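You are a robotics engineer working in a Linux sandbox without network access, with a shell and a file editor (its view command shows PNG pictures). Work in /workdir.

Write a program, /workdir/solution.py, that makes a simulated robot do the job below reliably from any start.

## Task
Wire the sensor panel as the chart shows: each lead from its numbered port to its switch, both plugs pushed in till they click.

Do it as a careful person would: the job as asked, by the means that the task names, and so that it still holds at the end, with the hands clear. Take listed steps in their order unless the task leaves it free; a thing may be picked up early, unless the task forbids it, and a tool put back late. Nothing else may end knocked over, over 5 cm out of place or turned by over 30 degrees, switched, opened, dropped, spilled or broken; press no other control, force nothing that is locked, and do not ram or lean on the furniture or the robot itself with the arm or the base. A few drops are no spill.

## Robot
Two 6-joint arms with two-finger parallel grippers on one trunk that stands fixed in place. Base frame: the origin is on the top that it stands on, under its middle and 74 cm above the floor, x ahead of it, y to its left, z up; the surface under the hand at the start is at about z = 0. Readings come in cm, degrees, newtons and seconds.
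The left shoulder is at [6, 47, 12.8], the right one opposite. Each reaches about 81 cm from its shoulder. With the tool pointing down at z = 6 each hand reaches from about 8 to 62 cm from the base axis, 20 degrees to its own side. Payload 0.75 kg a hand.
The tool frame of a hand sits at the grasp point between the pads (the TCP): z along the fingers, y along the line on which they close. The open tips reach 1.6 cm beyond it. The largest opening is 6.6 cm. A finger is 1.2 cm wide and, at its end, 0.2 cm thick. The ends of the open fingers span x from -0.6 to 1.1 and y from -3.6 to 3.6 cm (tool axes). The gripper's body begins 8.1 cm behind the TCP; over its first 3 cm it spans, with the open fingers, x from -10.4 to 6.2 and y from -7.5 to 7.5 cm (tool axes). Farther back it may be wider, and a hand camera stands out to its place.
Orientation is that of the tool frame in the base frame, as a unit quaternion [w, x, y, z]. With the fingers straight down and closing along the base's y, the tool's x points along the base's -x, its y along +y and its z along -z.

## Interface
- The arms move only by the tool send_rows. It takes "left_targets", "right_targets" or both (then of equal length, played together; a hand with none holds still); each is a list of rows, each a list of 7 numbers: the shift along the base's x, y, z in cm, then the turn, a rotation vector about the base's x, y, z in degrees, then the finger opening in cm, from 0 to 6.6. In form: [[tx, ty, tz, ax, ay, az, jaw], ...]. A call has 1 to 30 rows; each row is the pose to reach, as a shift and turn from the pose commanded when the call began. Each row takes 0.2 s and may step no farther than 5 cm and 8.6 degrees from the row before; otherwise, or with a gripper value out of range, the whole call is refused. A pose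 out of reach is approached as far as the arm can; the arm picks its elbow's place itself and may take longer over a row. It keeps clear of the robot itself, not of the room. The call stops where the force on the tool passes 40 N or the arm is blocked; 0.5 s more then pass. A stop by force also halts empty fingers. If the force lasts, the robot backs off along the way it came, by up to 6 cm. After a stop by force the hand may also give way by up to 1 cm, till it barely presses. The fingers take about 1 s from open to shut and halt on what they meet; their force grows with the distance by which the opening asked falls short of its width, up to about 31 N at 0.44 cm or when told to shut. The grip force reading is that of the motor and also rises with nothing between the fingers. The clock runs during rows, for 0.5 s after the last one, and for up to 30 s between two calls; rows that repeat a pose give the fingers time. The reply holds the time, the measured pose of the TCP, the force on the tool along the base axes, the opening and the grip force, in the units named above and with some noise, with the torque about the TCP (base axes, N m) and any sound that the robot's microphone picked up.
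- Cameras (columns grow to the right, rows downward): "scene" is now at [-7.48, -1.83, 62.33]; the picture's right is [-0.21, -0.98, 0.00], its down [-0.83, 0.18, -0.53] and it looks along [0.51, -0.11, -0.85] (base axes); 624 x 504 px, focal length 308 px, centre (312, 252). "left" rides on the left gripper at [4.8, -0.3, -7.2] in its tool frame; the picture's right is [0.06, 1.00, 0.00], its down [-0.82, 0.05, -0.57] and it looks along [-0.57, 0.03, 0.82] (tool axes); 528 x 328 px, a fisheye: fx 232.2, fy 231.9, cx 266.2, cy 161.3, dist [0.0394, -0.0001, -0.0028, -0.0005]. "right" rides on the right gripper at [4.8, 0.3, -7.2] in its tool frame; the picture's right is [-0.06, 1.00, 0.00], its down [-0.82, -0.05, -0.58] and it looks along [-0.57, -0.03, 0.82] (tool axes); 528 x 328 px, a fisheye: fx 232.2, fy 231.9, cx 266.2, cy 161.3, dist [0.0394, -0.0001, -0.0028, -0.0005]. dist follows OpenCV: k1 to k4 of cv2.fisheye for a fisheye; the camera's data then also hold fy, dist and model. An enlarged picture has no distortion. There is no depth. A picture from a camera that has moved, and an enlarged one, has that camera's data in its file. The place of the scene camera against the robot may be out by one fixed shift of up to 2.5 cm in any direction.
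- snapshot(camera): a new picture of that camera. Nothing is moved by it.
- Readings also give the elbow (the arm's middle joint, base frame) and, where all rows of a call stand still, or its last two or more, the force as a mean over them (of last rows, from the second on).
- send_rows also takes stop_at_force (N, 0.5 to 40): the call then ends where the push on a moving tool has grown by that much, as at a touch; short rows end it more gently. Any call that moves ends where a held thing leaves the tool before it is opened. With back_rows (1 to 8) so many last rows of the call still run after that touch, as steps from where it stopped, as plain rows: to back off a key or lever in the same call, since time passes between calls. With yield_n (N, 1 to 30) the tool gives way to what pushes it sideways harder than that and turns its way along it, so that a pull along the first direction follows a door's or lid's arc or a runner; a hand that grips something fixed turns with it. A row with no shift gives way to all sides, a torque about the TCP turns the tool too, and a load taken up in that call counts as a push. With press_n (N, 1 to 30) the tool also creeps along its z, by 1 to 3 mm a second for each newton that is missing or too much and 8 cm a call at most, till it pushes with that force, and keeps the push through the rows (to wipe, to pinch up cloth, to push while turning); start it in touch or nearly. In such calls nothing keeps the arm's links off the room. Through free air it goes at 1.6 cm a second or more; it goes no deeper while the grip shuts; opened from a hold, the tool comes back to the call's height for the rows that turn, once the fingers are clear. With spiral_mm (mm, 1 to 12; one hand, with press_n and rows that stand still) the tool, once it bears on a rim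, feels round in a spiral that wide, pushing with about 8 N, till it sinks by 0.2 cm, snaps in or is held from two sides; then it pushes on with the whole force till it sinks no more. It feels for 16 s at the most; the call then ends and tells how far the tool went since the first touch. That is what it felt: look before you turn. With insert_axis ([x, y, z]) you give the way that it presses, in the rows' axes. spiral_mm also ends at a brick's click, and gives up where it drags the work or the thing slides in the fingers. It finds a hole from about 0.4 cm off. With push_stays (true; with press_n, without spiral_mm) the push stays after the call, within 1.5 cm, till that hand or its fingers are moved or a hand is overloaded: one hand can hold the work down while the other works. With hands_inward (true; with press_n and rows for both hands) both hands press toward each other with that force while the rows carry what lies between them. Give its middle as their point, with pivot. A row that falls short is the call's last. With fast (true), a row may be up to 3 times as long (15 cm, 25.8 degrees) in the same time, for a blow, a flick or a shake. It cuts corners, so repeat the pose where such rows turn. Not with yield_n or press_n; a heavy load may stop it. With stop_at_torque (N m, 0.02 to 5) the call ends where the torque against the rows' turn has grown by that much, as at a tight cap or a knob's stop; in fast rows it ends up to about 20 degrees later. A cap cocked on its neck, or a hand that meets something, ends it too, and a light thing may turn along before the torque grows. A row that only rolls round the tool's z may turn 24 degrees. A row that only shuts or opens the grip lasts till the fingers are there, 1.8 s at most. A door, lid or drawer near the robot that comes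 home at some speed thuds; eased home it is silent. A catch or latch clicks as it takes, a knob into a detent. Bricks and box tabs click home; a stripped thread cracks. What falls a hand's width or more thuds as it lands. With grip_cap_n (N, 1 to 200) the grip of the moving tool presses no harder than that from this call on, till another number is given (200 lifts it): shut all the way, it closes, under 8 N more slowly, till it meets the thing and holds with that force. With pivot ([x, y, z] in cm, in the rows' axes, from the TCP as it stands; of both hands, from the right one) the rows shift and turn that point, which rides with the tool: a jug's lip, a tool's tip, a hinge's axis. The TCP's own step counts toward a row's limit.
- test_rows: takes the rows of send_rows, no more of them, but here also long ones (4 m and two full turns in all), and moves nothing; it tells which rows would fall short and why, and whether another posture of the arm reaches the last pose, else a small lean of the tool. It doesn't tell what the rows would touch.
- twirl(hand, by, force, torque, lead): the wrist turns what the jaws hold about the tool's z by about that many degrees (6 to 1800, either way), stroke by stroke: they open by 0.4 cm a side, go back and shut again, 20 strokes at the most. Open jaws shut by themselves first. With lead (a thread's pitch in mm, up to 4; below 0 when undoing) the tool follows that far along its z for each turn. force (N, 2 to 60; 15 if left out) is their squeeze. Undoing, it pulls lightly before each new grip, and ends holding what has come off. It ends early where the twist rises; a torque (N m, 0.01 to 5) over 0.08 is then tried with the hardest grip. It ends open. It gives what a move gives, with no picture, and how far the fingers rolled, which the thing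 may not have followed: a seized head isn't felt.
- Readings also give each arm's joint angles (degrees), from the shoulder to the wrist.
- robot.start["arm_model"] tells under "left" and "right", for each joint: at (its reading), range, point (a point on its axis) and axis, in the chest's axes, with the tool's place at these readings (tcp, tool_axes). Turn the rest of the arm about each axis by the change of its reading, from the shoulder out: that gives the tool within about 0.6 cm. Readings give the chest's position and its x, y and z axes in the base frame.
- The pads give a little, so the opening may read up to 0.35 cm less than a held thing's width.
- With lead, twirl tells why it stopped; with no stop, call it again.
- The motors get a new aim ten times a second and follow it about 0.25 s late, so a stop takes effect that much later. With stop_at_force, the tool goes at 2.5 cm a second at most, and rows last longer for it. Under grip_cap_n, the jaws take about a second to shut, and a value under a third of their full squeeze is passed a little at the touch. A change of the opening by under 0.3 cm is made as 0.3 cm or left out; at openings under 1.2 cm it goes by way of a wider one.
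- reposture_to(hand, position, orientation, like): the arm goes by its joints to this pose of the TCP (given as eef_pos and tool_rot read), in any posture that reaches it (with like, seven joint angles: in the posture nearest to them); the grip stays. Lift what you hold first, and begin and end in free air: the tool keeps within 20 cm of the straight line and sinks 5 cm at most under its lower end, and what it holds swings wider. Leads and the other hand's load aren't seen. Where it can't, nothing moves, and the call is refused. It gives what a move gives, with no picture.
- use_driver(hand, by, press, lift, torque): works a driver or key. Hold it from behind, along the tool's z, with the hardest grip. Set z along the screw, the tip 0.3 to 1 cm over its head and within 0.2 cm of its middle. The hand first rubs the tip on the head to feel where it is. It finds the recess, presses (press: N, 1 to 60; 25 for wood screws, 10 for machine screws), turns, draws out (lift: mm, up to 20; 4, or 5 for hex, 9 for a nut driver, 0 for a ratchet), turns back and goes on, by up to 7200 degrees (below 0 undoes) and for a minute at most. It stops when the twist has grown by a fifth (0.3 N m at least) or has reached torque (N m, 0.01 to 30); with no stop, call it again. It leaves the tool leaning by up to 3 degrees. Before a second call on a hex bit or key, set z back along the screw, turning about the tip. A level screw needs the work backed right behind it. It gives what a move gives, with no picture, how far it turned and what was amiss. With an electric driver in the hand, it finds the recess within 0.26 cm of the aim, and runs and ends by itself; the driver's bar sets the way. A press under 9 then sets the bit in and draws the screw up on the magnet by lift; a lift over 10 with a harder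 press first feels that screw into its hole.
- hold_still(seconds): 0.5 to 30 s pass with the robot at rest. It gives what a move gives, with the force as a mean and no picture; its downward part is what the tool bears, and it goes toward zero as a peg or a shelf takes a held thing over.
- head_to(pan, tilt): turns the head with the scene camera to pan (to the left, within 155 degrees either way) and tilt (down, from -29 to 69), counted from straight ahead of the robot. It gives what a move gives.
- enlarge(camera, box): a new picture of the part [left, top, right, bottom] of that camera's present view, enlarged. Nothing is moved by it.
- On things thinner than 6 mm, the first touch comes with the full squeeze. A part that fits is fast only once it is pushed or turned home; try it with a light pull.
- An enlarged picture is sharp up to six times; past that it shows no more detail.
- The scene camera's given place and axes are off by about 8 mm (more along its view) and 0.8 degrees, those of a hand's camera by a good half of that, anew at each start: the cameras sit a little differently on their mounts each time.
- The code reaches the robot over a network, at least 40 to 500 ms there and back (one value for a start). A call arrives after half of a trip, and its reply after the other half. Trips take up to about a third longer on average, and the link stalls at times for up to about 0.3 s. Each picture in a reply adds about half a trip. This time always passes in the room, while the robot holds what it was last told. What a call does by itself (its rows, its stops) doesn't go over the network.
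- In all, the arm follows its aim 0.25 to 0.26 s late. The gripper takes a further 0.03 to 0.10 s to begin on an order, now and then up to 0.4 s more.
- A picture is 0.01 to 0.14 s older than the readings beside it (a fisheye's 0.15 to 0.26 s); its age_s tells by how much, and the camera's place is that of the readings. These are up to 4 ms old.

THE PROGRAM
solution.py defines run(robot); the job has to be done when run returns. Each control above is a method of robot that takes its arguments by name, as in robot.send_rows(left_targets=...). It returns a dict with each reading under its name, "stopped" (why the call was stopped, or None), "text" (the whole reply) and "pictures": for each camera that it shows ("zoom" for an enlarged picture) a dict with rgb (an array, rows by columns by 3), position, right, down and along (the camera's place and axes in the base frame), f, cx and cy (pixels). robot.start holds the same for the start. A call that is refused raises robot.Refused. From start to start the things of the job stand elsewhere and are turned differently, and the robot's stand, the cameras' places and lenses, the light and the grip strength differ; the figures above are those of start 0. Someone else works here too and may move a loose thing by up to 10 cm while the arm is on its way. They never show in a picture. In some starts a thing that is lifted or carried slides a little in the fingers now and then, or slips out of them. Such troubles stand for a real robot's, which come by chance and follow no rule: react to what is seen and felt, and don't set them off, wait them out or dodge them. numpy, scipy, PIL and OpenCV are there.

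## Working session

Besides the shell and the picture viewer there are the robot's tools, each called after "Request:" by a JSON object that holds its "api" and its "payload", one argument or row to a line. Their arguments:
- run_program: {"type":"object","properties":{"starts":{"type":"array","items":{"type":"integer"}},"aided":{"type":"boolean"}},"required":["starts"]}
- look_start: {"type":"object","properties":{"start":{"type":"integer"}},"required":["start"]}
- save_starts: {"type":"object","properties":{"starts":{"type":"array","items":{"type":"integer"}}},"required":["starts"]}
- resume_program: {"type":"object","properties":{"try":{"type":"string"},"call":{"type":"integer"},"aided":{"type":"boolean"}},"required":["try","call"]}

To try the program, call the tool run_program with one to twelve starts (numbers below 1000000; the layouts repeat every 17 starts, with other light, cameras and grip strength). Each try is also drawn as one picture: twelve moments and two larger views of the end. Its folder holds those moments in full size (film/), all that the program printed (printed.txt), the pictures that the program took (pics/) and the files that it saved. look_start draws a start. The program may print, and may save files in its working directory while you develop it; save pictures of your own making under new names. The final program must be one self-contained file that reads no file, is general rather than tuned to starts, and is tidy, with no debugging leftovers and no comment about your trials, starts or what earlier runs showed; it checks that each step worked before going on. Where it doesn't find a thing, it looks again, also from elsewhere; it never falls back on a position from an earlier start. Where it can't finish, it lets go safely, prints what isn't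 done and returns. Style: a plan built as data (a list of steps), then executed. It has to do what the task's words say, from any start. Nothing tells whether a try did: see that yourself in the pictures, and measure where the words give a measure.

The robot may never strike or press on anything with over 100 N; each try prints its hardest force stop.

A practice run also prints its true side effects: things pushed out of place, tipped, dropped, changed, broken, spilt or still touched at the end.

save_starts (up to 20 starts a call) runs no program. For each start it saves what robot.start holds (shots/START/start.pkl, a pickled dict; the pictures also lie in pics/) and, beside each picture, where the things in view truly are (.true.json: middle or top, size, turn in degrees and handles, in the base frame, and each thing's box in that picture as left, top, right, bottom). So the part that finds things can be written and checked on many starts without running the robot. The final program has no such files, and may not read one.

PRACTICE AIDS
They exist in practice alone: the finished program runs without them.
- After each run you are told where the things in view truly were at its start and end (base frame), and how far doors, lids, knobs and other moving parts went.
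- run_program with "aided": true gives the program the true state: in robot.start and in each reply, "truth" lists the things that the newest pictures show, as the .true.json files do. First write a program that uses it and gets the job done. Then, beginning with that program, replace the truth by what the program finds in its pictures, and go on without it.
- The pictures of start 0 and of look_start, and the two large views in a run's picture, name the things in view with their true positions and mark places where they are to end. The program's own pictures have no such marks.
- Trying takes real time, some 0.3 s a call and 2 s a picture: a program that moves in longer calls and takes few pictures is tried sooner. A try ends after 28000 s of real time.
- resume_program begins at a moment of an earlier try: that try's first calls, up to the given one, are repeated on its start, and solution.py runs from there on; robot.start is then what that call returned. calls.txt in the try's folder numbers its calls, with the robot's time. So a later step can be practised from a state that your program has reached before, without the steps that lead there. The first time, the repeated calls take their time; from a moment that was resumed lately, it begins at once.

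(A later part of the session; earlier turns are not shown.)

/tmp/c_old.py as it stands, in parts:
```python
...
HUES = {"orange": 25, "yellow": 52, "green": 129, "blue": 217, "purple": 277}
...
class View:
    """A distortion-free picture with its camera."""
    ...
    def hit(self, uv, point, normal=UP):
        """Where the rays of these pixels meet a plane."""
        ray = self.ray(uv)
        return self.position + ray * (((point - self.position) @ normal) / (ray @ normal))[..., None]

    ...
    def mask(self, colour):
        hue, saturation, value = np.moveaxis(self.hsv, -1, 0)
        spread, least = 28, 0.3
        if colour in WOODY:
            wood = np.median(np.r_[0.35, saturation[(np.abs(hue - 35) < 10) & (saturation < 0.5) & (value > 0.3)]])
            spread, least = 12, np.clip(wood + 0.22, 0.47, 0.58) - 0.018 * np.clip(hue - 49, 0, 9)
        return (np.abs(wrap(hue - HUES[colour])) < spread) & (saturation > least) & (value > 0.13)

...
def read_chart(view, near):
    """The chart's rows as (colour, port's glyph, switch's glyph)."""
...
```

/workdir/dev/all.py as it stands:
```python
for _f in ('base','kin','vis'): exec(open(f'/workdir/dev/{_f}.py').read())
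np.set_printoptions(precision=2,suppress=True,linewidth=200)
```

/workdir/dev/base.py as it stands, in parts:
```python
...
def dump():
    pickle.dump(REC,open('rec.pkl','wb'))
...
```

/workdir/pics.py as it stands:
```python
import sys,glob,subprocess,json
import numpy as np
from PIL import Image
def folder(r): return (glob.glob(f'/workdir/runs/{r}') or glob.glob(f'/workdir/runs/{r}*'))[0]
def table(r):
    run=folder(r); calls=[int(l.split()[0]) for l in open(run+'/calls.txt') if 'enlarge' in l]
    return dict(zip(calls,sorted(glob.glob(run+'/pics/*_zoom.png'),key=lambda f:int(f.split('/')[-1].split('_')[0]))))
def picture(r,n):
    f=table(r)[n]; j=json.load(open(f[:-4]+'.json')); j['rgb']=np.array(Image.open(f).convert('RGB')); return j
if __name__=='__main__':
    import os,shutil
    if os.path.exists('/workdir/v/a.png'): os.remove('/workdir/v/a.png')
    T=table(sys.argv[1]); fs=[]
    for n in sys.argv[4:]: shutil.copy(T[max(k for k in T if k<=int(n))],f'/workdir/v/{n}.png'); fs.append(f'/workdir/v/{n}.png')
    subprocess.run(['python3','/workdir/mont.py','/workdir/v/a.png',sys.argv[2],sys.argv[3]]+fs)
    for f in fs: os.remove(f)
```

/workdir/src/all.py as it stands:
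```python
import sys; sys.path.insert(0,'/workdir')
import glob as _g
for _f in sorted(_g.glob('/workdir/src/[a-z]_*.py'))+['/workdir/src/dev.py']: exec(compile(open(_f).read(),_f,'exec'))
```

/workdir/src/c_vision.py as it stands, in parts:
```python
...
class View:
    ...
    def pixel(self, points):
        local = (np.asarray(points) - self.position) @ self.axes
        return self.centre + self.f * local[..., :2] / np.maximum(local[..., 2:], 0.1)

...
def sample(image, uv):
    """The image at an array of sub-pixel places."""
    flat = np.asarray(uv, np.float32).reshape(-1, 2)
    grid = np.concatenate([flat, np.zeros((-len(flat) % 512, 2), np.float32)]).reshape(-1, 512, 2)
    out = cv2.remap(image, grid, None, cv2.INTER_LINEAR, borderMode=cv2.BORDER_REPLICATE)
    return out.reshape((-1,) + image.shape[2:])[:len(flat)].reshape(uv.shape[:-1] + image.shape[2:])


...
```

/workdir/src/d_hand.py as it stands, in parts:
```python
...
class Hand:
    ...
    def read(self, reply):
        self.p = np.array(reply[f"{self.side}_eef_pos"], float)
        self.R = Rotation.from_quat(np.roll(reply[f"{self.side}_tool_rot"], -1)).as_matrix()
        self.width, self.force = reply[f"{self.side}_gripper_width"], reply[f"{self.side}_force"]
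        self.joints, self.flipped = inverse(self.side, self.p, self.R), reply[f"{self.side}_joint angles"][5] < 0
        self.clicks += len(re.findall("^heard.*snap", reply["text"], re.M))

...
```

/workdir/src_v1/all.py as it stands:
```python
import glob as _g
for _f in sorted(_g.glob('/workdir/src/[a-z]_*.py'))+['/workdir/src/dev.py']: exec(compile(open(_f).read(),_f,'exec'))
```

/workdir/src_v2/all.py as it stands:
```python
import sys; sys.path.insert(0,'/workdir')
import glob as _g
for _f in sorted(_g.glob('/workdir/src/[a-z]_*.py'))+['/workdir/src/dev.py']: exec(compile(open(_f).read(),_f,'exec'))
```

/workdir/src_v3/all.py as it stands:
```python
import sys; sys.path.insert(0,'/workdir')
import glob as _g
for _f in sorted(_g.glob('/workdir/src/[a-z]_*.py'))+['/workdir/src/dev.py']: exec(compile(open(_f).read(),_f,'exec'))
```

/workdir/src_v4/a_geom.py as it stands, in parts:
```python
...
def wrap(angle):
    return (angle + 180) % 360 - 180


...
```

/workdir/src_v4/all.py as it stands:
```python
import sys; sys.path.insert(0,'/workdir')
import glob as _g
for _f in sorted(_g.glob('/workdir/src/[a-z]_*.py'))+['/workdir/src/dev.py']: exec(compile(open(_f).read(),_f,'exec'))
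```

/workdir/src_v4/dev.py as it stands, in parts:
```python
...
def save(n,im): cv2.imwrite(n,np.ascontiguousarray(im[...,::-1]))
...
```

Request:
{"api": "run_program", "payload": {
  "starts": [30,34,35,36,37,38,39,40,41,42,43,44],
  "aided": true
}}

```text
start 30: the program ran to its end; ended at 680 s after 483 calls; force stops 0; side effects: none; picture: runs/036_start30/film.png
truly, at the start (base frame, cm): orange lead middle [40.4, 13.8, 0.3]; orange plug middle [39.9, 38.4, 0.7], turned 5.0 degrees; orange plug middle [40.0, -10.6, 0.7], turned 176.0 degrees; green lead middle [39.3, 3.9, 0.4]; green plug middle [37.9, 28.1, 0.7], turned -2.0 degrees; green plug middle [42.8, -20.3, 0.7], turned -177.0 degrees; yellow lead middle [21.8, 9.6, 0.3]; yellow plug middle [22.8, 34.1, 0.7], turned 1.0 degrees; yellow plug middle [20.7, -14.9, 0.7], turned 174.0 degrees; purple lead middle [31.4, -6.0, 0.3]; purple plug middle [31.3, 18.5, 0.7], turned 3.0 degrees; purple plug middle [31.3, -30.5, 0.7], turned 176.0 degrees; blue lead middle [26.0, -4.5, 0.3]; blue plug middle [26.3, 20.0, 0.7], turned 176.0 degrees; blue plug middle [26.0, -29.0, 0.7], turned 3.0 degrees; wiring chart middle [67.9, 0.3, 17.3], turned -86.0 degrees
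truly, at the end (base frame, cm): orange lead middle [30.1, 13.7, 2.5]; orange plug middle [42.8, 17.0, 5.0], turned 87.0 degrees; orange plug middle [42.8, 8.5, 5.0], turned 85.0 degrees; green lead middle [31.0, -5.4, 2.2]; green plug middle [42.8, 5.1, 5.0], turned 88.0 degrees; green plug middle [42.8, -17.0, 4.9], turned -100.0 degrees; yellow lead middle [31.0, 14.4, 3.0]; yellow plug middle [42.8, 25.0, 5.0], turned 39.0 degrees; yellow plug middle [42.8, 1.7, 5.0], turned 94.0 degrees; purple lead middle [31.5, -18.7, 2.7]; purple plug middle [42.8, -5.1, 5.0], turned -91.0 degrees; purple plug middle [42.8, -32.0, 5.0], turned 137.0 degrees; blue lead middle [30.1, -16.7, 2.7]; blue plug middle [42.8, -8.5, 5.0], turned -88.0 degrees; blue plug middle [42.8, -24.5, 4.9], turned 100.0 degrees
All leads are plugged in as the chart shows.

start 34: the program ran to its end; ended at 804 s after 524 calls; force stops 1, the hardest at 44 N; side effects: none; picture: runs/036_start34/film.png
truly, at the start (base frame, cm): orange lead middle [31.7, 1.1, 0.4]; orange plug middle [31.0, 25.5, 0.7], turned 3.0 degrees; orange plug middle [31.8, -23.3, 0.7], turned 173.0 degrees; green lead middle [33.5, -15.9, 0.4]; green plug middle [35.5, 8.3, 0.7], turned 167.0 degrees; green plug middle [33.7, -40.3, 0.7], turned 1.0 degrees; yellow lead middle [11.3, -6.5, 0.3]; yellow plug middle [14.0, 17.8, 0.7], turned -3.0 degrees; yellow plug middle [8.3, -30.9, 0.7], turned 170.0 degrees; purple lead middle [25.6, -20.5, 0.3]; purple plug middle [27.1, 3.9, 0.7], turned 0.0 degrees; purple plug middle [23.8, -45.0, 0.7], turned 173.0 degrees; blue lead middle [19.4, -1.1, 0.3]; blue plug middle [20.3, 23.4, 0.7], turned 175.0 degrees; blue plug middle [18.8,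 -25.6, 0.7], turned 2.0 degrees; wiring chart middle [57.8, -16.1, 17.3], turned -93.0 degrees
truly, at the end (base frame, cm): orange lead middle [25.1, 3.2, 2.4]; orange plug middle [37.8, 7.0, 5.0], turned 77.0 degrees; orange plug middle [37.8, -1.5, 5.0], turned -91.0 degrees; green lead middle [25.9, -16.4, 2.3]; green plug middle [37.8, -4.9, 5.0], turned -90.0 degrees; green plug middle [37.8, -27.0, 5.0], turned 91.0 degrees; yellow lead middle [26.0, 3.0, 2.9]; yellow plug middle [37.8, 15.0, 5.0], turned 90.0 degrees; yellow plug middle [37.8, -8.3, 5.1], turned 91.0 degrees; purple lead middle [26.6, -29.2, 2.9]; purple plug middle [37.7, -42.0, 5.0], turned -86.0 degrees; purple plug middle [37.8, -15.1, 5.0], turned 91.0 degrees; blue lead middle [25.2, -26.3, 2.6]; blue plug middle [37.8, -18.5, 5.0], turned -90.0 degrees; blue plug middle [37.8, -34.5, 5.0], turned -92.0 degrees
plug_in: stopped in row 1 (right hand): the force on the tool passed its limit at 44 N (the readings are from after the stop); the commanded pose is now the measured one
All leads are plugged in as the chart shows.

start 35: the program ran to its end; ended at 790 s after 499 calls; force stops 0; side effects: none; picture: runs/036_start35/film.png
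truly, at the start (base frame, cm): orange lead middle [42.1, -2.7, 0.5]; orange plug middle [40.0, 21.7, 0.7], turned -172.0 degrees; orange plug middle [42.9, -27.2, 0.7], turned 8.0 degrees; green lead middle [38.5, 15.8, 0.3]; green plug middle [39.9, 40.2, 0.7], turned 175.0 degrees; green plug middle [38.0, -8.7, 0.7], turned 1.0 degrees; yellow lead middle [16.8, 5.7, 0.3]; yellow plug middle [15.5, 30.2, 0.7], turned 6.0 degrees; yellow plug middle [17.9, -18.8, 0.7], turned 179.0 degrees; purple lead middle [41.4, 7.2, 0.3]; purple plug middle [37.9, 31.4, 0.7], turned 4.0 degrees; purple plug middle [43.6, -17.1, 0.7], turned 179.0 degrees; blue lead middle [30.1, -3.5, 0.3]; blue plug middle [25.3, 20.5, 0.7], turned -172.0 degrees; blue plug middle [35.1, -27.5, 0.7], turned 15.0 degrees; wiring chart middle [63.1, 14.7, 17.3], turned -93.0 degrees
truly, at the end (base frame, cm): orange lead middle [32.4, 13.7, 2.8]; orange plug middle [42.8, 22.0, 5.0], turned -89.0 degrees; orange plug middle [42.8, 13.5, 5.0], turned -92.0 degrees; green lead middle [31.0, -0.4, 2.2]; green plug middle [42.8, 10.1, 5.0], turned -89.0 degrees; green plug middle [42.8, -12.0, 5.0], turned 90.0 degrees; yellow lead middle [31.0, 19.2, 2.5]; yellow plug middle [42.8, 30.0, 5.0], turned 89.0 degrees; yellow plug middle [42.8, 6.8, 5.1], turned -86.0 degrees; purple lead middle [39.6, -15.1, 1.7]; purple plug middle [42.8, -0.1, 5.1], turned 96.0 degrees; purple plug middle [42.8, -27.0, 5.0], turned 90.0 degrees; blue lead middle [30.1, -11.8, 2.9]; blue plug middle [42.8, -3.5, 5.0], turned -90.0 degrees; blue plug middle [42.8, -19.5, 4.9], turned 160.0 degrees
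All leads are plugged in as the chart shows.

start 36: the program ran to its end; ended at 624 s after 451 calls; force stops 0; side effects: none; picture: runs/036_start36/film.png
truly, at the start (base frame, cm): orange lead middle [26.6, 5.9, 0.5]; orange plug middle [32.0, 29.5, 0.7], turned -5.0 degrees; orange plug middle [14.4, -14.1, 1.1], turned 118.0 degrees; green lead middle [33.6, -15.2, 0.3]; green plug middle [32.7, 9.2, 0.7], turned 179.0 degrees; green plug middle [34.8, -39.7, 0.7], turned 6.0 degrees; yellow lead middle [14.9, -1.7, 0.3]; yellow plug middle [19.0, 22.5, 0.7], turned -6.0 degrees; yellow plug middle [10.6, -25.8, 0.7], turned 166.0 degrees; purple lead middle [23.7, -5.1, 0.4]; purple plug middle [23.9, 19.3, 0.7], turned 3.0 degrees; purple plug middle [24.6, -29.5, 0.7], turned -177.0 degrees; blue lead middle [24.2, -19.2, 0.3]; blue plug middle [19.2, 4.7, 0.7], turned -171.0 degrees; blue plug middle [29.4, -43.2, 0.7], turned 14.0 degrees; wiring chart middle [60.3, -8.0, 17.3], turned -80.0 degrees
truly, at the end (base frame, cm): orange lead middle [25.0, 3.4, 2.5]; orange plug middle [37.8, -1.5, 5.0], turned 91.0 degrees; orange plug middle [37.8, 7.0, 5.0], turned 100.0 degrees; green lead middle [25.8, -15.7, 2.4]; green plug middle [37.7, -27.0, 5.0], turned 88.0 degrees; green plug middle [37.8, -4.9, 5.0], turned 91.0 degrees; yellow lead middle [25.9, 4.0, 3.0]; yellow plug middle [37.8, 15.0, 4.9], turned 72.0 degrees; yellow plug middle [37.8, -8.3, 5.0], turned -91.0 degrees; purple lead middle [26.6, -29.1, 3.2]; purple plug middle [37.8, -15.1, 5.0], turned 90.0 degrees; purple plug middle [37.8, -42.0, 5.0], turned 113.0 degrees; blue lead middle [25.3, -26.2, 2.3]; blue plug middle [37.8, -18.5, 4.9],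 turned -88.0 degrees; blue plug middle [37.8, -34.5, 5.0], turned 98.0 degrees
All leads are plugged in as the chart shows.

start 37: the program ran to its end; ended at 733 s after 529 calls; force stops 0; side effects: none; picture: runs/036_start37/film.png
truly, at the start (base frame, cm): orange lead middle [29.3, 13.3, 0.5]; orange plug middle [27.5, 37.3, 0.7], turned 175.0 degrees; orange plug middle [37.8, -9.3, 0.7], turned 27.0 degrees; green lead middle [34.6, 4.9, 0.3]; green plug middle [37.8, 29.1, 0.7], turned 7.0 degrees; green plug middle [27.7, -18.5, 0.7], turned 157.0 degrees; yellow lead middle [12.9, 3.9, 0.3]; yellow plug middle [13.8, 28.4, 0.7], turned 1.0 degrees; yellow plug middle [11.8, -20.5, 0.7], turned 174.0 degrees; purple lead middle [27.7, -11.1, 0.7]; purple plug middle [27.4, 11.1, 1.2], turned -23.0 degrees; purple plug middle [37.4, -33.0, 0.7], turned -159.0 degrees; blue lead middle [23.7, 8.6, 0.3]; blue plug middle [20.9, 32.7, 0.7], turned 19.0 degrees; blue plug middle [21.2, -15.6, 0.7], turned 165.0 degrees; wiring chart middle [57.6, 5.1, 17.3], turned -88.0 degrees
truly, at the end (base frame, cm): orange lead middle [25.1, 13.8, 2.6]; orange plug middle [37.8, 17.0, 5.0], turned 89.0 degrees; orange plug middle [37.8, 8.5, 5.0], turned -91.0 degrees; green lead middle [26.1, -6.2, 2.2]; green plug middle [37.8, 5.1, 5.0], turned 79.0 degrees; green plug middle [37.8, -17.0, 5.0], turned -93.0 degrees; yellow lead middle [25.8, 14.4, 3.3]; yellow plug middle [37.8, 25.0, 5.0], turned -87.0 degrees; yellow plug middle [37.8, 1.7, 5.0], turned -84.0 degrees; purple lead middle [26.7, -18.7, 2.3]; purple plug middle [37.8, -5.1, 5.0], turned 88.0 degrees; purple plug middle [37.8, -32.0, 5.0], turned 90.0 degrees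; blue lead middle [30.5, -10.9, 5.4]; blue plug middle [37.7, -24.5, 5.0], turned -90.0 degrees; blue plug middle [37.8, -8.5, 5.0], turned -91.0 degrees
plug_in: the blue plug has slipped out
All leads are plugged in as the chart shows.

start 38: the program ran to its end; ended at 798 s after 544 calls; force stops 0; side effects: none; picture: runs/036_start38/film.png
truly, at the start (base frame, cm): orange lead middle [40.6, 2.3, 0.3]; orange plug middle [40.0, 26.8, 0.7], turned 3.0 degrees; orange plug middle [41.1, -22.2, 0.7], turned 178.0 degrees; green lead middle [39.9, -11.1, 0.4]; green plug middle [43.2, 13.2, 0.7], turned 173.0 degrees; green plug middle [37.1, -35.4, 0.7], turned 0.0 degrees; yellow lead middle [23.3, 9.8, 0.3]; yellow plug middle [24.1, 34.3, 0.7], turned 2.0 degrees; yellow plug middle [22.4, -14.7, 0.7], turned 175.0 degrees; purple lead middle [31.0, -4.3, 0.3]; purple plug middle [33.0, 20.1, 0.7], turned -1.0 degrees; purple plug middle [28.8, -28.7, 0.7], turned 172.0 degrees; blue lead middle [21.4, 0.9, 0.3]; blue plug middle [22.7, 25.3, 0.7], turned 174.0 degrees; blue plug middle [20.3, -23.6, 0.7], turned 1.0 degrees; wiring chart middle [67.4, -7.3, 17.3], turned -89.0 degrees
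truly, at the end (base frame, cm): orange lead middle [30.7, 13.4, 2.4]; orange plug middle [42.8, 17.0, 5.0], turned 89.0 degrees; orange plug middle [42.7, 8.5, 5.0], turned 92.0 degrees; green lead middle [30.9, -5.9, 2.1]; green plug middle [42.8, 5.0, 5.0], turned -88.0 degrees; green plug middle [42.8, -17.0, 5.0], turned 95.0 degrees; yellow lead middle [30.9, 13.6, 3.2]; yellow plug middle [42.8, 25.0, 5.0], turned -89.0 degrees; yellow plug middle [42.8, 1.7, 5.0], turned -91.0 degrees; purple lead middle [31.7, -19.3, 2.5]; purple plug middle [42.8, -5.1, 5.0], turned -90.0 degrees; purple plug middle [42.7, -32.0, 5.0], turned 94.0 degrees; blue lead middle [30.2, -16.5, 2.7]; blue plug middle [42.8, -8.5, 5.0], turned -90.0 degrees; blue plug middle [42.8, -24.5, 5.0], turned 92.0 degrees
plug_in: the fingers missed the orange cord
plug_in: another lead lies across the orange plug
All leads are plugged in as the chart shows.

start 39: the program ran to its end; ended at 49 s after 55 calls; force stops 0; side effects: none; picture: runs/036_start39/film.png
truly, at the start (base frame, cm): orange lead middle [26.0, 15.2, 0.3]; orange plug middle [23.8, 39.6, 0.7], turned 9.0 degrees; orange plug middle [27.8, -9.2, 0.7], turned -179.0 degrees; green lead middle [36.7, 2.9, 0.4]; green plug middle [35.2, 27.0, 0.7], turned 171.0 degrees; green plug middle [38.6, -21.2, 0.7], turned -2.0 degrees; yellow lead middle [19.8, 14.9, 0.3]; yellow plug middle [17.5, 39.3, 0.7], turned 9.0 degrees; yellow plug middle [21.9, -9.5, 0.7], turned -178.0 degrees; purple lead middle [33.9, -5.6, 0.3]; purple plug middle [40.1, 18.0, 0.7], turned -14.0 degrees; purple plug middle [30.8, -29.8, 0.7], turned 174.0 degrees; blue lead middle [25.1, -0.6, 0.5]; blue plug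 middle [27.3, 23.8, 0.8], turned -179.0 degrees; blue plug middle [23.7, -25.1, 0.7], turned 1.0 degrees; wiring chart middle [65.8, 6.0, 17.3], turned -103.0 degrees
truly, at the end (base frame, cm): orange lead middle [26.0, 15.2, 0.3]; orange plug middle [23.8, 39.6, 0.7], turned 9.0 degrees; orange plug middle [27.8, -9.2, 0.7], turned -179.0 degrees; green lead middle [36.7, 2.9, 0.4]; green plug middle [35.2, 27.0, 0.7], turned 171.0 degrees; green plug middle [38.6, -21.2, 0.7], turned -2.0 degrees; yellow lead middle [19.8, 14.9, 0.3]; yellow plug middle [17.5, 39.3, 0.7], turned 9.0 degrees; yellow plug middle [21.9, -9.5, 0.7], turned -178.0 degrees; purple lead middle [33.9, -5.6, 0.3]; purple plug middle [40.1, 18.0, 0.7], turned -14.0 degrees; purple plug middle [30.8, -29.8, 0.7], turned 174.0 degrees; blue lead middle [25.1, -0.6, 0.5]; blue plug middle [27.3, 23.8, 0.8], turned -179.0 degrees; blue plug middle [23.7, -25.1, 0.7], turned 1.0 degrees
read_panel: the chart can't be read
read_panel: the chart can't be read
read_panel: the chart can't be read
read_panel: the chart can't be read
read_panel: the chart can't be read
read_panel: the chart can't be read
read_panel: the chart can't be read
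read_panel: the chart can't be read
Nothing is wired: read_panel failed.

start 40: the program ran to its end; ended at 891 s after 508 calls; force stops 0; side effects: none; picture: runs/036_start40/film.png
truly, at the start (base frame, cm): orange lead middle [28.6, 17.6, 0.4]; orange plug middle [33.1, 41.7, 0.7], turned -7.0 degrees; orange plug middle [22.8, -6.2, 0.8], turned 167.0 degrees; green lead middle [34.5, 1.6, 0.3]; green plug middle [33.7, 26.1, 0.7], turned 179.0 degrees; green plug middle [35.7, -22.9, 0.7], turned 6.0 degrees; yellow lead middle [12.4, 11.5, 0.3]; yellow plug middle [14.1, 36.0, 0.7], turned -1.0 degrees; yellow plug middle [10.5, -12.9, 0.7], turned 172.0 degrees; purple lead middle [25.5, 8.2, 0.3]; purple plug middle [26.1, 32.4, 0.7], turned -1.0 degrees; purple plug middle [26.3, -16.2, 0.7], turned 174.0 degrees; blue lead middle [16.1, 3.9, 0.3]; blue plug middle [18.7, 28.3, 0.7], turned 171.0 degrees; blue plug middle [13.8, -20.5, 0.7], turned -2.0 degrees; wiring chart middle [59.7, 13.1, 17.3], turned -100.0 degrees
truly, at the end (base frame, cm): orange lead middle [25.0, 23.5, 2.6]; orange plug middle [37.8, 27.0, 5.0], turned -91.0 degrees; orange plug middle [37.8, 18.5, 5.0], turned -90.0 degrees; green lead middle [25.9, 4.5, 2.3]; green plug middle [37.8, -7.0, 5.0], turned 88.0 degrees; green plug middle [37.8, 15.1, 5.0], turned 90.0 degrees; yellow lead middle [25.9, 24.0, 2.9]; yellow plug middle [37.8, 35.0, 5.0], turned -88.0 degrees; yellow plug middle [37.8, 11.7, 5.0], turned -92.0 degrees; purple lead middle [26.5, -8.6, 2.7]; purple plug middle [37.8, 4.8, 5.0], turned -89.0 degrees; purple plug middle [37.8, -22.0, 5.0], turned -90.0 degrees; blue lead middle [25.2, -6.9, 2.6]; blue plug middle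 [37.8, 1.5, 5.0], turned -89.0 degrees; blue plug middle [37.8, -14.5, 5.0], turned -92.0 degrees
plug_in: another lead lies across the orange plug
plug_in: another lead lies across the yellow plug
All leads are plugged in as the chart shows.

start 41: the program ran to its end; ended at 879 s after 555 calls; force stops 1, the hardest at 40 N; side effects: none; picture: runs/036_start41/film.png
truly, at the start (base frame, cm): orange lead middle [23.4, -2.0, 0.3]; orange plug middle [23.3, 22.5, 0.7], turned 4.0 degrees; orange plug middle [23.3, -26.5, 0.7], turned 177.0 degrees; green lead middle [34.6, 5.6, 0.3]; green plug middle [34.0, 30.0, 0.7], turned 178.0 degrees; green plug middle [35.3, -18.9, 0.7], turned 5.0 degrees; yellow lead middle [12.5, -3.5, 0.3]; yellow plug middle [9.7, 20.9, 0.7], turned 10.0 degrees; yellow plug middle [15.0, -27.8, 0.7], turned -177.0 degrees; purple lead middle [36.9, -13.6, 0.3]; purple plug middle [37.3, 10.9, 0.7], turned 2.0 degrees; purple plug middle [36.3, -38.1, 0.7], turned 175.0 degrees; blue lead middle [19.7, -10.5, 0.3]; blue plug middle [18.4, 13.9, 0.7], turned -180.0 degrees; blue plug middle [21.3, -35.0, 0.7], turned 7.0 degrees; wiring chart middle [62.5, -3.0, 17.3], turned -82.0 degrees
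truly, at the end (base frame, cm): orange lead middle [25.1, 8.1, 2.5]; orange plug middle [37.8, 12.0, 5.0], turned -89.0 degrees; orange plug middle [37.8, 3.5, 5.0], turned -90.0 degrees; green lead middle [26.2, -12.2, 3.0]; green plug middle [37.8, 0.1, 5.0], turned 91.0 degrees; green plug middle [37.8, -22.0, 5.0], turned 88.0 degrees; yellow lead middle [32.8, 4.2, 4.4]; yellow plug middle [37.8, 20.0, 5.0], turned 89.0 degrees; yellow plug middle [37.8, -3.3, 5.0], turned -92.0 degrees; purple lead middle [26.5, -22.8, 2.7]; purple plug middle [37.8, -36.9, 5.0], turned 88.0 degrees; purple plug middle [37.7, -10.1, 5.0], turned 90.0 degrees; blue lead middle [25.1, -21.1, 3.2]; blue plug middle [37.8, -13.5, 5.0], turned -91.0 degrees; blue plug middle [37.8, -29.5, 5.0], turned 90.0 degrees
plug_in: stopped in row 1 (right hand): the force on the tool passed its limit at 40 N (the readings are from after the stop); the commanded pose is now the measured one
plug_in: the yellow plug isn't where it was
All leads are plugged in as the chart shows.

start 42: the program ran to its end; ended at 42 s after 55 calls; force stops 0; side effects: none; picture: runs/036_start42/film.png
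truly, at the start (base frame, cm): orange lead middle [23.3, 1.2, 0.3]; orange plug middle [22.8, 25.6, 0.7], turned 4.0 degrees; orange plug middle [23.6, -23.3, 0.7], turned 177.0 degrees; green lead middle [33.7, -16.2, 0.3]; green plug middle [35.9, 8.2, 0.7], turned 174.0 degrees; green plug middle [31.8, -40.6, 0.7], turned -1.0 degrees; yellow lead middle [14.8, -7.0, 0.3]; yellow plug middle [13.8, 17.5, 0.7], turned 6.0 degrees; yellow plug middle [15.6, -31.5, 0.7], turned 179.0 degrees; purple lead middle [35.0, -4.0, 0.4]; purple plug middle [34.3, 20.3, 0.7], turned -2.0 degrees; purple plug middle [34.6, -28.2, 0.7], turned 170.0 degrees; blue lead middle [28.5, -5.4, 0.3]; blue plug middle [28.6, 19.0, 0.7], turned 177.0 degrees; blue plug middle [28.7, -29.9, 0.7], turned 4.0 degrees; wiring chart middle [62.2, -18.1, 17.3], turned -93.0 degrees
truly, at the end (base frame, cm): orange lead middle [23.3, 1.2, 0.3]; orange plug middle [22.8, 25.6, 0.7], turned 4.0 degrees; orange plug middle [23.6, -23.3, 0.7], turned 177.0 degrees; green lead middle [33.7, -16.2, 0.3]; green plug middle [35.9, 8.2, 0.7], turned 174.0 degrees; green plug middle [31.8, -40.6, 0.7], turned -1.0 degrees; yellow lead middle [14.8, -7.0, 0.3]; yellow plug middle [13.8, 17.5, 0.7], turned 6.0 degrees; yellow plug middle [15.6, -31.5, 0.7], turned 179.0 degrees; purple lead middle [35.0, -4.0, 0.4]; purple plug middle [34.3, 20.3, 0.7], turned -2.0 degrees; purple plug middle [34.6, -28.2, 0.7], turned 170.0 degrees; blue lead middle [28.5, -5.4, 0.3]; blue plug middle [28.6, 19.0, 0.7], turned 177.0 degrees; blue plug middle [28.7, -29.9, 0.7], turned 4.0 degrees
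read_panel: the chart can't be read
read_panel: the chart can't be read
read_panel: the chart can't be read
read_panel: the chart can't be read
read_panel: the chart can't be read
read_panel: the chart can't be read
read_panel: the chart can't be read
read_panel: the chart can't be read
Nothing is wired: read_panel failed.

start 43: the program ran to its end; ended at 876 s after 626 calls; force stops 0; side effects: none; picture: runs/036_start43/film.png
truly, at the start (base frame, cm): orange lead middle [17.4, 8.9, 0.3]; orange plug middle [14.9, 33.3, 0.7], turned 9.0 degrees; orange plug middle [19.6, -15.5, 0.7], turned -178.0 degrees; green lead middle [24.8, 6.5, 0.4]; green plug middle [21.0, 30.7, 0.7], turned -172.0 degrees; green plug middle [27.9, -17.8, 0.7], turned 11.0 degrees; yellow lead middle [10.5, 5.7, 0.3]; yellow plug middle [10.5, 30.2, 0.7], turned 3.0 degrees; yellow plug middle [10.3, -18.8, 0.7], turned 176.0 degrees; purple lead middle [25.5, -3.8, 0.3]; purple plug middle [20.6, 19.7, 0.7], turned 3.0 degrees; purple plug middle [31.5, -27.1, 0.7], turned -179.0 degrees; blue lead middle [17.6, -12.6, 0.3]; blue plug middle [14.2, 11.6, 0.7], turned -175.0 degrees; blue plug middle [21.2, -36.9, 0.7], turned 12.0 degrees; wiring chart middle [53.2, -1.0, 17.3], turned -94.0 degrees
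truly, at the end (base frame, cm): orange lead middle [20.2, 14.5, 2.5]; orange plug middle [32.8, 17.0, 5.0], turned -90.0 degrees; orange plug middle [32.8, 8.5, 5.0], turned -90.0 degrees; green lead middle [20.9, -7.2, 2.7]; green plug middle [32.8, 5.1, 5.0], turned -90.0 degrees; green plug middle [32.8, -17.0, 5.0], turned 96.0 degrees; yellow lead middle [20.9, 14.1, 3.0]; yellow plug middle [32.7, 25.0, 5.0], turned -86.0 degrees; yellow plug middle [32.8, 1.6, 5.1], turned -87.0 degrees; purple lead middle [27.4, -37.4, 1.5]; purple plug middle [32.8, -32.0, 5.0], turned -88.0 degrees; purple plug middle [44.9, -34.2, 0.8], turned -58.0 degrees; blue lead middle [20.0, -16.0, 3.1]; blue plug middle [32.8, -24.5, 5.0], turned 82.0 degrees; blue plug middle [32.8, -8.5, 5.0], turned 90.0 degrees
calibrate: the left fingers can't be made out
plug_in: the purple lead can't be taken where it lies
plug_in: the purple lead can't be taken where it lies
plug_in: the purple lead can't be taken where it lies
plug_in: the purple lead can't be taken where it lies
plug_in: the purple lead can't be taken where it lies
plug_in: the purple lead can't be taken where it lies
plug_in: the purple lead can't be taken where it lies
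plug_in: the purple lead can't be taken where it lies
plug_in: another lead lies across the blue plug
plug_in: the purple lead can't be taken where it lies
plug_in: the purple lead can't be taken where it lies
plug_in: the purple lead can't be taken where it lies
plug_in: the purple lead can't be taken where it lies
plug_in: the purple lead can't be taken where it lies
plug_in: the purple lead can't be taken where it lies
plug_in: the purple lead can't be taken where it lies
plug_in: the purple lead can't be taken where it lies
plug_in: the purple lead can't be taken where it lies
plug_in: the purple lead can't be taken where it lies
plug_in: the purple lead can't be taken where it lies
plug_in: the purple lead can't be taken where it lies
plug_in: the purple lead can't be taken where it lies
plug_in: the purple lead can't be taken where it lies
plug_in: the purple lead can't be taken where it lies
plug_in: the purple lead can't be taken where it lies
Not done: the purple lead isn't in socket 6 from the left.

start 44: the program ran to its end; ended at 1031 s after 602 calls; force stops 0; side effects: none; picture: runs/036_start44/film.png
truly, at the start (base frame, cm): orange lead middle [27.8, 6.6, 0.3]; orange plug middle [27.8, 31.1, 0.7], turned 3.0 degrees; orange plug middle [27.5, -17.9, 0.7], turned 176.0 degrees; green lead middle [41.1, -1.9, 0.3]; green plug middle [43.6, 22.5, 0.7], turned 171.0 degrees; green plug middle [38.7, -26.3, 0.7], turned -2.0 degrees; yellow lead middle [18.5, 3.4, 0.3]; yellow plug middle [17.1, 27.8, 0.7], turned 7.0 degrees; yellow plug middle [19.7, -21.1, 0.7], turned 180.0 degrees; purple lead middle [31.5, -1.1, 0.3]; purple plug middle [32.6, 23.3, 0.7], turned 1.0 degrees; purple plug middle [30.1, -25.6,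 0.7], turned 174.0 degrees; blue lead middle [23.0, -10.6, 0.3]; blue plug middle [24.4, 13.9, 0.7], turned 174.0 degrees; blue plug middle [21.9, -35.1, 0.7], turned 1.0 degrees; wiring chart middle [62.6, -8.0, 17.3], turned -92.0 degrees
truly, at the end (base frame, cm): orange lead middle [31.4, 17.1, 2.5]; orange plug middle [42.8, 17.0, 5.0], turned 86.0 degrees; orange plug middle [42.8, 8.5, 5.0], turned -91.0 degrees; green lead middle [31.0, -5.6, 2.2]; green plug middle [42.8, 5.1, 5.0], turned 90.0 degrees; green plug middle [42.8, -17.0, 5.0], turned 92.0 degrees; yellow lead middle [31.0, 14.0, 2.8]; yellow plug middle [42.8, 25.0, 5.0], turned 84.0 degrees; yellow plug middle [42.8, 1.7, 5.0], turned 92.0 degrees; purple lead middle [31.7, -18.3, 2.4]; purple plug middle [42.8, -5.1, 5.0], turned -88.0 degrees; purple plug middle [42.8, -32.0, 5.0], turned 94.0 degrees; blue lead middle [30.1, -16.7, 2.9]; blue plug middle [42.8, -8.5, 5.0], turned -90.0 degrees; blue plug middle [42.7, -24.5, 5.0], turned -157.0 degrees
measure_panel: the right hand doesn't see the sockets
measure_panel: the right hand doesn't see the sockets
plug_in: another lead lies across the orange plug
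plug_in: another lead lies across the orange plug
plug_in: another lead lies across the yellow plug
plug_in: another lead lies across the yellow plug
All leads are plugged in as the chart shows.
```

```bash
cd /workdir && cat > /tmp/t6.py <<'EOF'
exec(open('/workdir/src/all.py').read())
import pics
ns=dict(globals()); exec(open('/tmp/c_old.py').read(),ns); old=ns['View'].mask; new=View.mask
ims=[]
for r in ('036_start39','036_start42'):
    T=pics.table(r); k=sorted(T)[8]; v=View(pics.picture(r,k)); near=v.hit(v.centre,np.array([62,0,0.]),np.array([1,0,0.]))
    for m in (old,new):
        View.mask=m
        try: print(r,k,[c for c,_,_ in read_chart(v,near)])
        except Trouble as t: print(r,k,t)
    out=np.zeros_like(v.rgb)
    for c,col in zip(HUES,[(255,128,0),(255,255,0),(0,255,0),(0,100,255),(200,0,255)]): out[v.mask(c)]=col
    ims.append(np.hstack([v.rgb,out]))
save('/workdir/v/a.png',np.vstack(ims))
EOF
python3 /tmp/t6.py
```

```text
036_start39 20 the chart can't be read
036_start39 20 the chart can't be read
036_start42 20 the chart can't be read
036_start42 20 the chart can't be read
```

View /workdir/v/a.png

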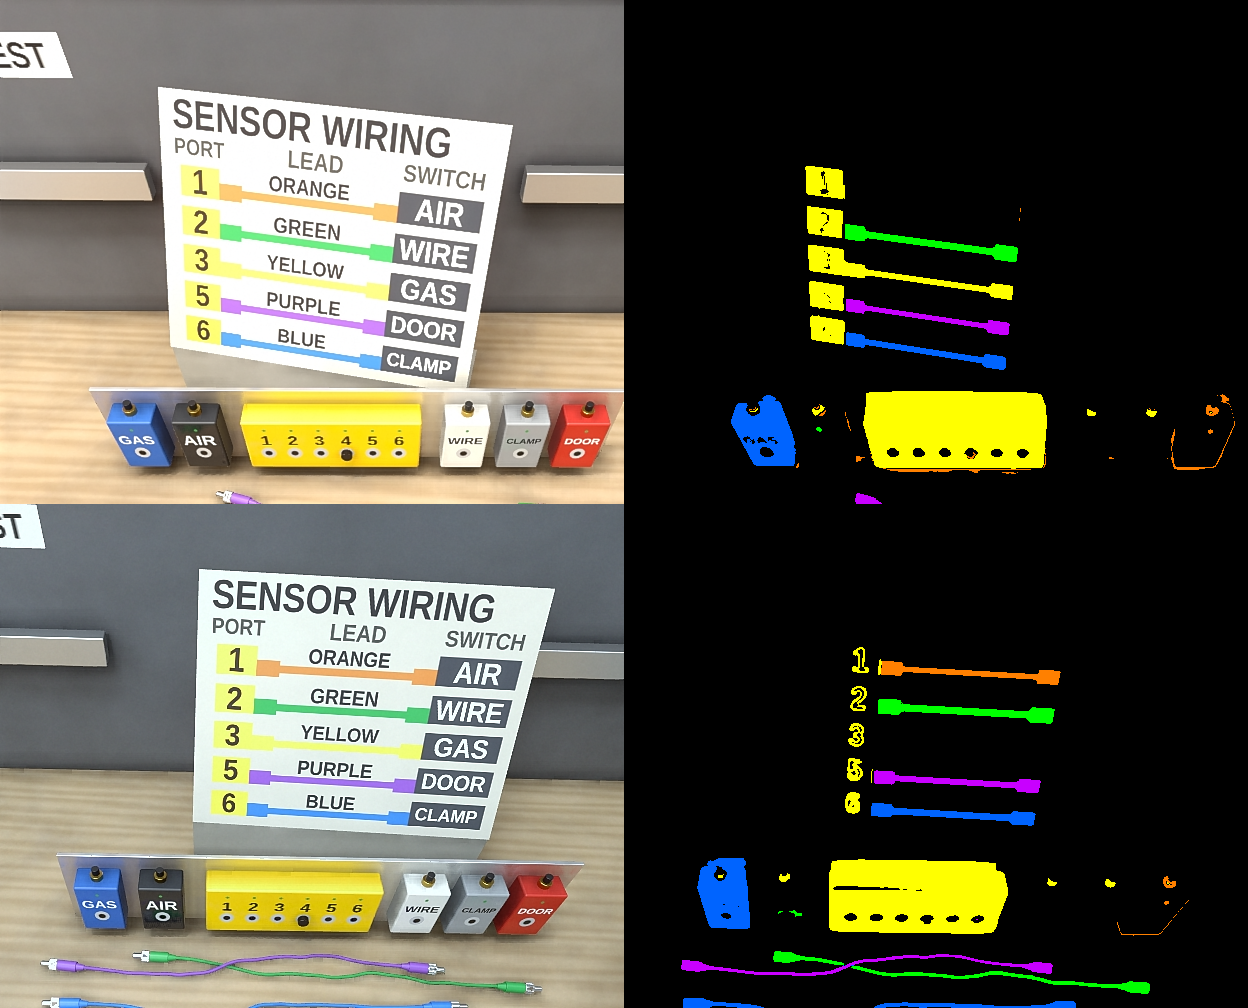

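Request:
{"api": "save_starts", "payload": {
  "starts": [39,42,44,30,100,101,102,103,104,105,106,107,108,109,110,111,112,113,114,115]
}}

```text
shots/39: start.pkl, pics/000_scene.true.json, pics/000_right.true.json, pics/000_left.true.json
shots/42: start.pkl, pics/000_scene.true.json, pics/000_right.true.json, pics/000_left.true.json
shots/44: start.pkl, pics/000_scene.true.json, pics/000_right.true.json, pics/000_left.true.json
shots/30: start.pkl, pics/000_scene.true.json, pics/000_right.true.json, pics/000_left.true.json
shots/100: start.pkl, pics/000_scene.true.json, pics/000_right.true.json, pics/000_left.true.json
shots/101: start.pkl, pics/000_scene.true.json, pics/000_right.true.json, pics/000_left.true.json
shots/102: start.pkl, pics/000_scene.true.json, pics/000_right.true.json, pics/000_left.true.json
shots/103: start.pkl, pics/000_scene.true.json, pics/000_right.true.json, pics/000_left.true.json
shots/104: start.pkl, pics/000_scene.true.json, pics/000_right.true.json, pics/000_left.true.json
shots/105: start.pkl, pics/000_scene.true.json, pics/000_right.true.json, pics/000_left.true.json
shots/106: start.pkl, pics/000_scene.true.json, pics/000_right.true.json, pics/000_left.true.json
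shots/107: start.pkl, pics/000_scene.true.json, pics/000_right.true.json, pics/000_left.true.json
shots/108: start.pkl, pics/000_scene.true.json, pics/000_right.true.json, pics/000_left.true.json
shots/109: start.pkl, pics/000_scene.true.json, pics/000_right.true.json, pics/000_left.true.json
shots/110: start.pkl, pics/000_scene.true.json, pics/000_right.true.json, pics/000_left.true.json
shots/111: start.pkl, pics/000_scene.true.json, pics/000_right.true.json, pics/000_left.true.json
shots/112: start.pkl, pics/000_scene.true.json, pics/000_right.true.json, pics/000_left.true.json
shots/113: start.pkl, pics/000_scene.true.json, pics/000_right.true.json, pics/000_left.true.json
shots/114: start.pkl, pics/000_scene.true.json, pics/000_right.true.json, pics/000_left.true.json
shots/115: start.pkl, pics/000_scene.true.json, pics/000_right.true.json, pics/000_left.true.json
```

```bash
cd /workdir && ls shots | tr '\n' ' '; ls shots/39/pics; head -c 700 shots/39/pics/000_scene.true.json; cat dev/t_col.py | head -30
```

```text
0 1 10 100 101 102 103 104 105 106 107 108 109 11 110 111 112 113 114 115 12 13 14 15 16 2 3 30 39 4 42 44 5 6 7 8 9 000_left.json
000_left.png
000_left.true.json
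000_right.json
000_right.png
000_right.true.json
000_scene.json
000_scene.png
000_scene.true.json
{"time_s": 0.0, "things": [{"name": "orange lead", "centre": [26.0, 15.2, 0.3], "corners": [[24.1, 36.9, 0.7], [27.6, -6.5, 0.7], [27.6, -6.5, 0.7], [24.1, 36.9, 0.7]], "top_z": 0.7, "box": [176, 282, 327, 294]}, {"name": "orange plug", "centre": [23.8, 39.6, 0.7], "size": [1.5, 1.5, 5.8], "yaw": 9.0, "tilt": 91, "foot_top_z": [-0.2, 1.6], "box": [154, 291, 176, 297]}, {"name": "orange plug", "centre": [27.8, -9.2, 0.7], "size": [1.5, 1.5, 5.8], "yaw": -179.0, "tilt": 91, "foot_top_z": [-0.2, 1.6], "box": [327, 279, 347, 285]}, {"name": "green lead", "centre": [36.7, 2.9, 0.4], "corners": [[34.9, 24.3, 0.7], [38.8, -18.5, 0.7], [38.8, -18.5, 0.7], [34.9, 24.3, 0.7]], "top_z": 0.7, "box": [22import sys; sys.path.insert(0,'dev')
from base import *
np.set_printoptions(precision=2,suppress=True,linewidth=200)
for s in range(17):
    d=pickle.load(open(f'shots/{s}/start.pkl','rb')); T=json.load(open(f'shots/{s}/pics/000_scene.true.json'))['things']
    p=d['pictures']['scene']; im=p['rgb']; hsv=cv2.cvtColor(im,cv2.COLOR_RGB2HSV_FULL).astype(float)*[360/255,1/255,1/255]
    out={}
    for t in T:
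        if 'plug' in t['name']:
            l,tp,r,b=t['box']; h=hsv[tp:b+1,l:r+1].reshape(-1,3); 
            if len(h)==0: continue
            k=np.argsort(-h[:,1]*(h[:,2]>0.25))[:25]; out[t['name'][:3]]=np.median(h[k],0)
    ch=[t for t in T if 'chart' in t['name']][0]
    w=np.median(hsv[300:360,200:400].reshape(-1,3),0)
    print(s,'cam',p['position'].round(0),int(p['f']),'wood',w,' '.join(f"{k}:{v[0]:.0f},{v[1]:.2f},{v[2]:.2f}" for k,v in sorted(out.items())),ch['centre'][:2],ch['yaw'])
print()
for s in range(17):
    d=pickle.load(open(f'shots/{s}/start.pkl','rb')); T=json.load(open(f'shots/{s}/pics/000_scene.true.json'))['things']
    print(s,' '.join(f"{t['name'][0]}{t['centre'][0]:.0f},{t['centre'][1]:.0f}"+(f"(z{t['centre'][2]})" if t['centre'][2]>0.8 else '') for t in T if 'plug' in t['name']),'| sh',d['arm_model']['left']['point'][1],d['arm_model']['right']['point'][1],d['chest position'],d['left_eef_pos'],d['right_eef_pos'])
```

Request:
{"api": "save_starts", "payload": {
  "starts": [116,117,118,119,120,121,122,123,124,125,126,127,128,129,130,131,132,133,134,135]
}}

```text
shots/116: start.pkl, pics/000_scene.true.json, pics/000_right.true.json, pics/000_left.true.json
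shots/117: start.pkl, pics/000_scene.true.json, pics/000_right.true.json, pics/000_left.true.json
shots/118: start.pkl, pics/000_scene.true.json, pics/000_right.true.json, pics/000_left.true.json
shots/119: start.pkl, pics/000_scene.true.json, pics/000_right.true.json, pics/000_left.true.json
shots/120: start.pkl, pics/000_scene.true.json, pics/000_right.true.json, pics/000_left.true.json
shots/121: start.pkl, pics/000_scene.true.json, pics/000_right.true.json, pics/000_left.true.json
shots/122: start.pkl, pics/000_scene.true.json, pics/000_right.true.json, pics/000_left.true.json
shots/123: start.pkl, pics/000_scene.true.json, pics/000_right.true.json, pics/000_left.true.json
shots/124: start.pkl, pics/000_scene.true.json, pics/000_right.true.json, pics/000_left.true.json
shots/125: start.pkl, pics/000_scene.true.json, pics/000_right.true.json, pics/000_left.true.json
shots/126: start.pkl, pics/000_scene.true.json, pics/000_right.true.json, pics/000_left.true.json
shots/127: start.pkl, pics/000_scene.true.json, pics/000_right.true.json, pics/000_left.true.json
shots/128: start.pkl, pics/000_scene.true.json, pics/000_right.true.json, pics/000_left.true.json
shots/129: start.pkl, pics/000_scene.true.json, pics/000_right.true.json, pics/000_left.true.json
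shots/130: start.pkl, pics/000_scene.true.json, pics/000_right.true.json, pics/000_left.true.json
shots/131: start.pkl, pics/000_scene.true.json, pics/000_right.true.json, pics/000_left.true.json
shots/132: start.pkl, pics/000_scene.true.json, pics/000_right.true.json, pics/000_left.true.json
shots/133: start.pkl, pics/000_scene.true.json, pics/000_right.true.json, pics/000_left.true.json
shots/134: start.pkl, pics/000_scene.true.json, pics/000_right.true.json, pics/000_left.true.json
shots/135: start.pkl, pics/000_scene.true.json, pics/000_right.true.json, pics/000_left.true.json
```

Request:
{"api": "save_starts", "payload": {
  "starts": [136,137,138,139,140,141,142,143,144,145,146,147,148,149,150,151,152,153,154,155]
}}

```text
shots/136: start.pkl, pics/000_scene.true.json, pics/000_right.true.json, pics/000_left.true.json
shots/137: start.pkl, pics/000_scene.true.json, pics/000_right.true.json, pics/000_left.true.json
shots/138: start.pkl, pics/000_scene.true.json, pics/000_right.true.json, pics/000_left.true.json
shots/139: start.pkl, pics/000_scene.true.json, pics/000_right.true.json, pics/000_left.true.json
shots/140: start.pkl, pics/000_scene.true.json, pics/000_right.true.json, pics/000_left.true.json
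shots/141: start.pkl, pics/000_scene.true.json, pics/000_right.true.json, pics/000_left.true.json
shots/142: start.pkl, pics/000_scene.true.json, pics/000_right.true.json, pics/000_left.true.json
shots/143: start.pkl, pics/000_scene.true.json, pics/000_right.true.json, pics/000_left.true.json
shots/144: start.pkl, pics/000_scene.true.json, pics/000_right.true.json, pics/000_left.true.json
shots/145: start.pkl, pics/000_scene.true.json, pics/000_right.true.json, pics/000_left.true.json
shots/146: start.pkl, pics/000_scene.true.json, pics/000_right.true.json, pics/000_left.true.json
shots/147: start.pkl, pics/000_scene.true.json, pics/000_right.true.json, pics/000_left.true.json
shots/148: start.pkl, pics/000_scene.true.json, pics/000_right.true.json, pics/000_left.true.json
shots/149: start.pkl, pics/000_scene.true.json, pics/000_right.true.json, pics/000_left.true.json
shots/150: start.pkl, pics/000_scene.true.json, pics/000_right.true.json, pics/000_left.true.json
shots/151: start.pkl, pics/000_scene.true.json, pics/000_right.true.json, pics/000_left.true.json
shots/152: start.pkl, pics/000_scene.true.json, pics/000_right.true.json, pics/000_left.true.json
shots/153: start.pkl, pics/000_scene.true.json, pics/000_right.true.json, pics/000_left.true.json
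shots/154: start.pkl, pics/000_scene.true.json, pics/000_right.true.json, pics/000_left.true.json
shots/155: start.pkl, pics/000_scene.true.json, pics/000_right.true.json, pics/000_left.true.json
```

```bash
cd /workdir && cat > dev/t_light.py <<'EOF'
exec(open('/workdir/src/all.py').read())
rows=[]
for f in sorted(glob.glob('shots/*/start.pkl'),key=lambda f:int(f.split('/')[1])):
    s=int(f.split('/')[1]); d=pickle.load(open(f,'rb')); T=json.load(open(f'shots/{s}/pics/000_scene.true.json'))['things']
    v=View(d['pictures']['scene'])
    g=np.array([(x,y,0) for x in range(8,30,2) for y in range(-24,25,3)],float)
    w=np.median(sample(v.smooth,v.pixel(g)),0); wh=cv2.cvtColor(np.float32([[w/255]]),cv2.COLOR_RGB2HSV)[0,0]
    raw=v.rgb.astype(np.float32); col={}
    for t in T:
        if 'plug' in t['name']:
            l,tp,r,b=t['box']; h=raw[tp:b+1,l:r+1].reshape(-1,3); c=t['name'].split()[0]
            if len(h)<40: continue
            hs=cv2.cvtColor(h[None]/255,cv2.COLOR_RGB2HSV)[0]
            k=np.argsort(-hs[:,1]*(hs[:,2]>0.3)*(np.abs(wrap(hs[:,0]-HUES[c]))<30))[:25]
            m=np.median(h[k],0)
            if c not in col or np.ptp(m)>np.ptp(col[c]): col[c]=m
    rows.append((s,w,wh,col))
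pickle.dump(rows,open('/tmp/light.pkl','wb'))
H=lambda c: cv2.cvtColor(np.float32([[c]])/255,cv2.COLOR_RGB2HSV)[0,0]
W=np.array([r[1] for r in rows]); WH=np.array([r[2] for r in rows]); nom=np.median(W,0)
q=[0,5,50,95,100]
print(len(rows),'nominal',nom); print('wood',[np.percentile(WH[:,k],q) for k in range(3)])
for c in HUES:
    A=np.array([H(r[3][c]) for r in rows if c in r[3]]); B=np.array([H(r[3][c]*nom/r[1]) for r in rows if c in r[3]])
    print(c,'raw',*[np.percentile(A[:,k],q) for k in range(3)]); print(c,'bal',*[np.percentile(B[:,k],q) for k in range(3)])
print('by hue',[(rows[k][0],round(float(WH[k,0]))) for k in np.argsort(WH[:,0])[[0,1,2,-3,-2,-1]]])
print('by sat',[(rows[k][0],round(float(WH[k,1]),2)) for k in np.argsort(WH[:,1])[[0,1,2,-3,-2,-1]]])
print('by val',[(rows[k][0],round(float(WH[k,2]),2)) for k in np.argsort(WH[:,2])[[0,1,2,-3,-2,-1]]])
EOF
python3 dev/t_light.py
```

```text
77 nominal [187.59 161.47 130.32]
wood [array([27.35, 29.03, 33.36, 38.29, 40.31]), array([0.18, 0.23, 0.3 , 0.39, 0.43]), array([0.57, 0.61, 0.74, 0.9 , 0.97])]
orange raw [21.69 23.03 25.12 28.36 31.23] [0.61 0.66 0.75 0.82 0.87] [0.62 0.69 0.83 0.95 0.98]
orange bal [22.43 23.4  25.08 27.4  30.12] [0.64 0.67 0.75 0.81 0.86] [0.58 0.7  0.82 0.99 1.05]
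yellow raw [43.35 46.4  50.96 54.76 58.56] [0.52 0.6  0.72 0.82 0.85] [0.74 0.78 0.92 0.99 1.  ]
yellow bal [47.9  48.64 50.14 53.97 57.3 ] [0.51 0.61 0.72 0.81 0.84] [0.6  0.74 0.93 1.05 1.06]
green raw [107.81 114.01 128.67 137.27 138.95] [0.43 0.45 0.52 0.61 0.63] [0.45 0.47 0.58 0.75 0.82]
green bal [113.63 121.04 128.93 134.05 134.97] [0.42 0.44 0.52 0.6  0.62] [0.47 0.5  0.59 0.67 0.71]
blue raw [211.84 213.83 216.23 218.44 219.52] [0.54 0.58 0.65 0.7  0.73] [0.6  0.65 0.82 0.95 0.99]
blue bal [211.09 214.59 216.23 218.47 219.12] [0.55 0.57 0.65 0.7  0.71] [0.66 0.72 0.82 0.9  0.98]
purple raw [262.2  267.97 275.68 288.72 295.07] [0.37 0.41 0.48 0.53 0.54] [0.47 0.51 0.64 0.87 0.94]
purple bal [271.71 273.27 275.71 280.91 285.26] [0.39 0.42 0.48 0.52 0.55] [0.51 0.57 0.65 0.76 0.79]
by hue [(120, 27), (30, 28), (114, 28), (115, 39), (6, 39), (42, 40)]
by sat [(150, 0.18), (42, 0.2), (6, 0.21), (144, 0.4), (103, 0.41), (120, 0.43)]
by val [(105, 0.57), (6, 0.58), (111, 0.59), (12, 0.91), (103, 0.94), (39, 0.97)]
```

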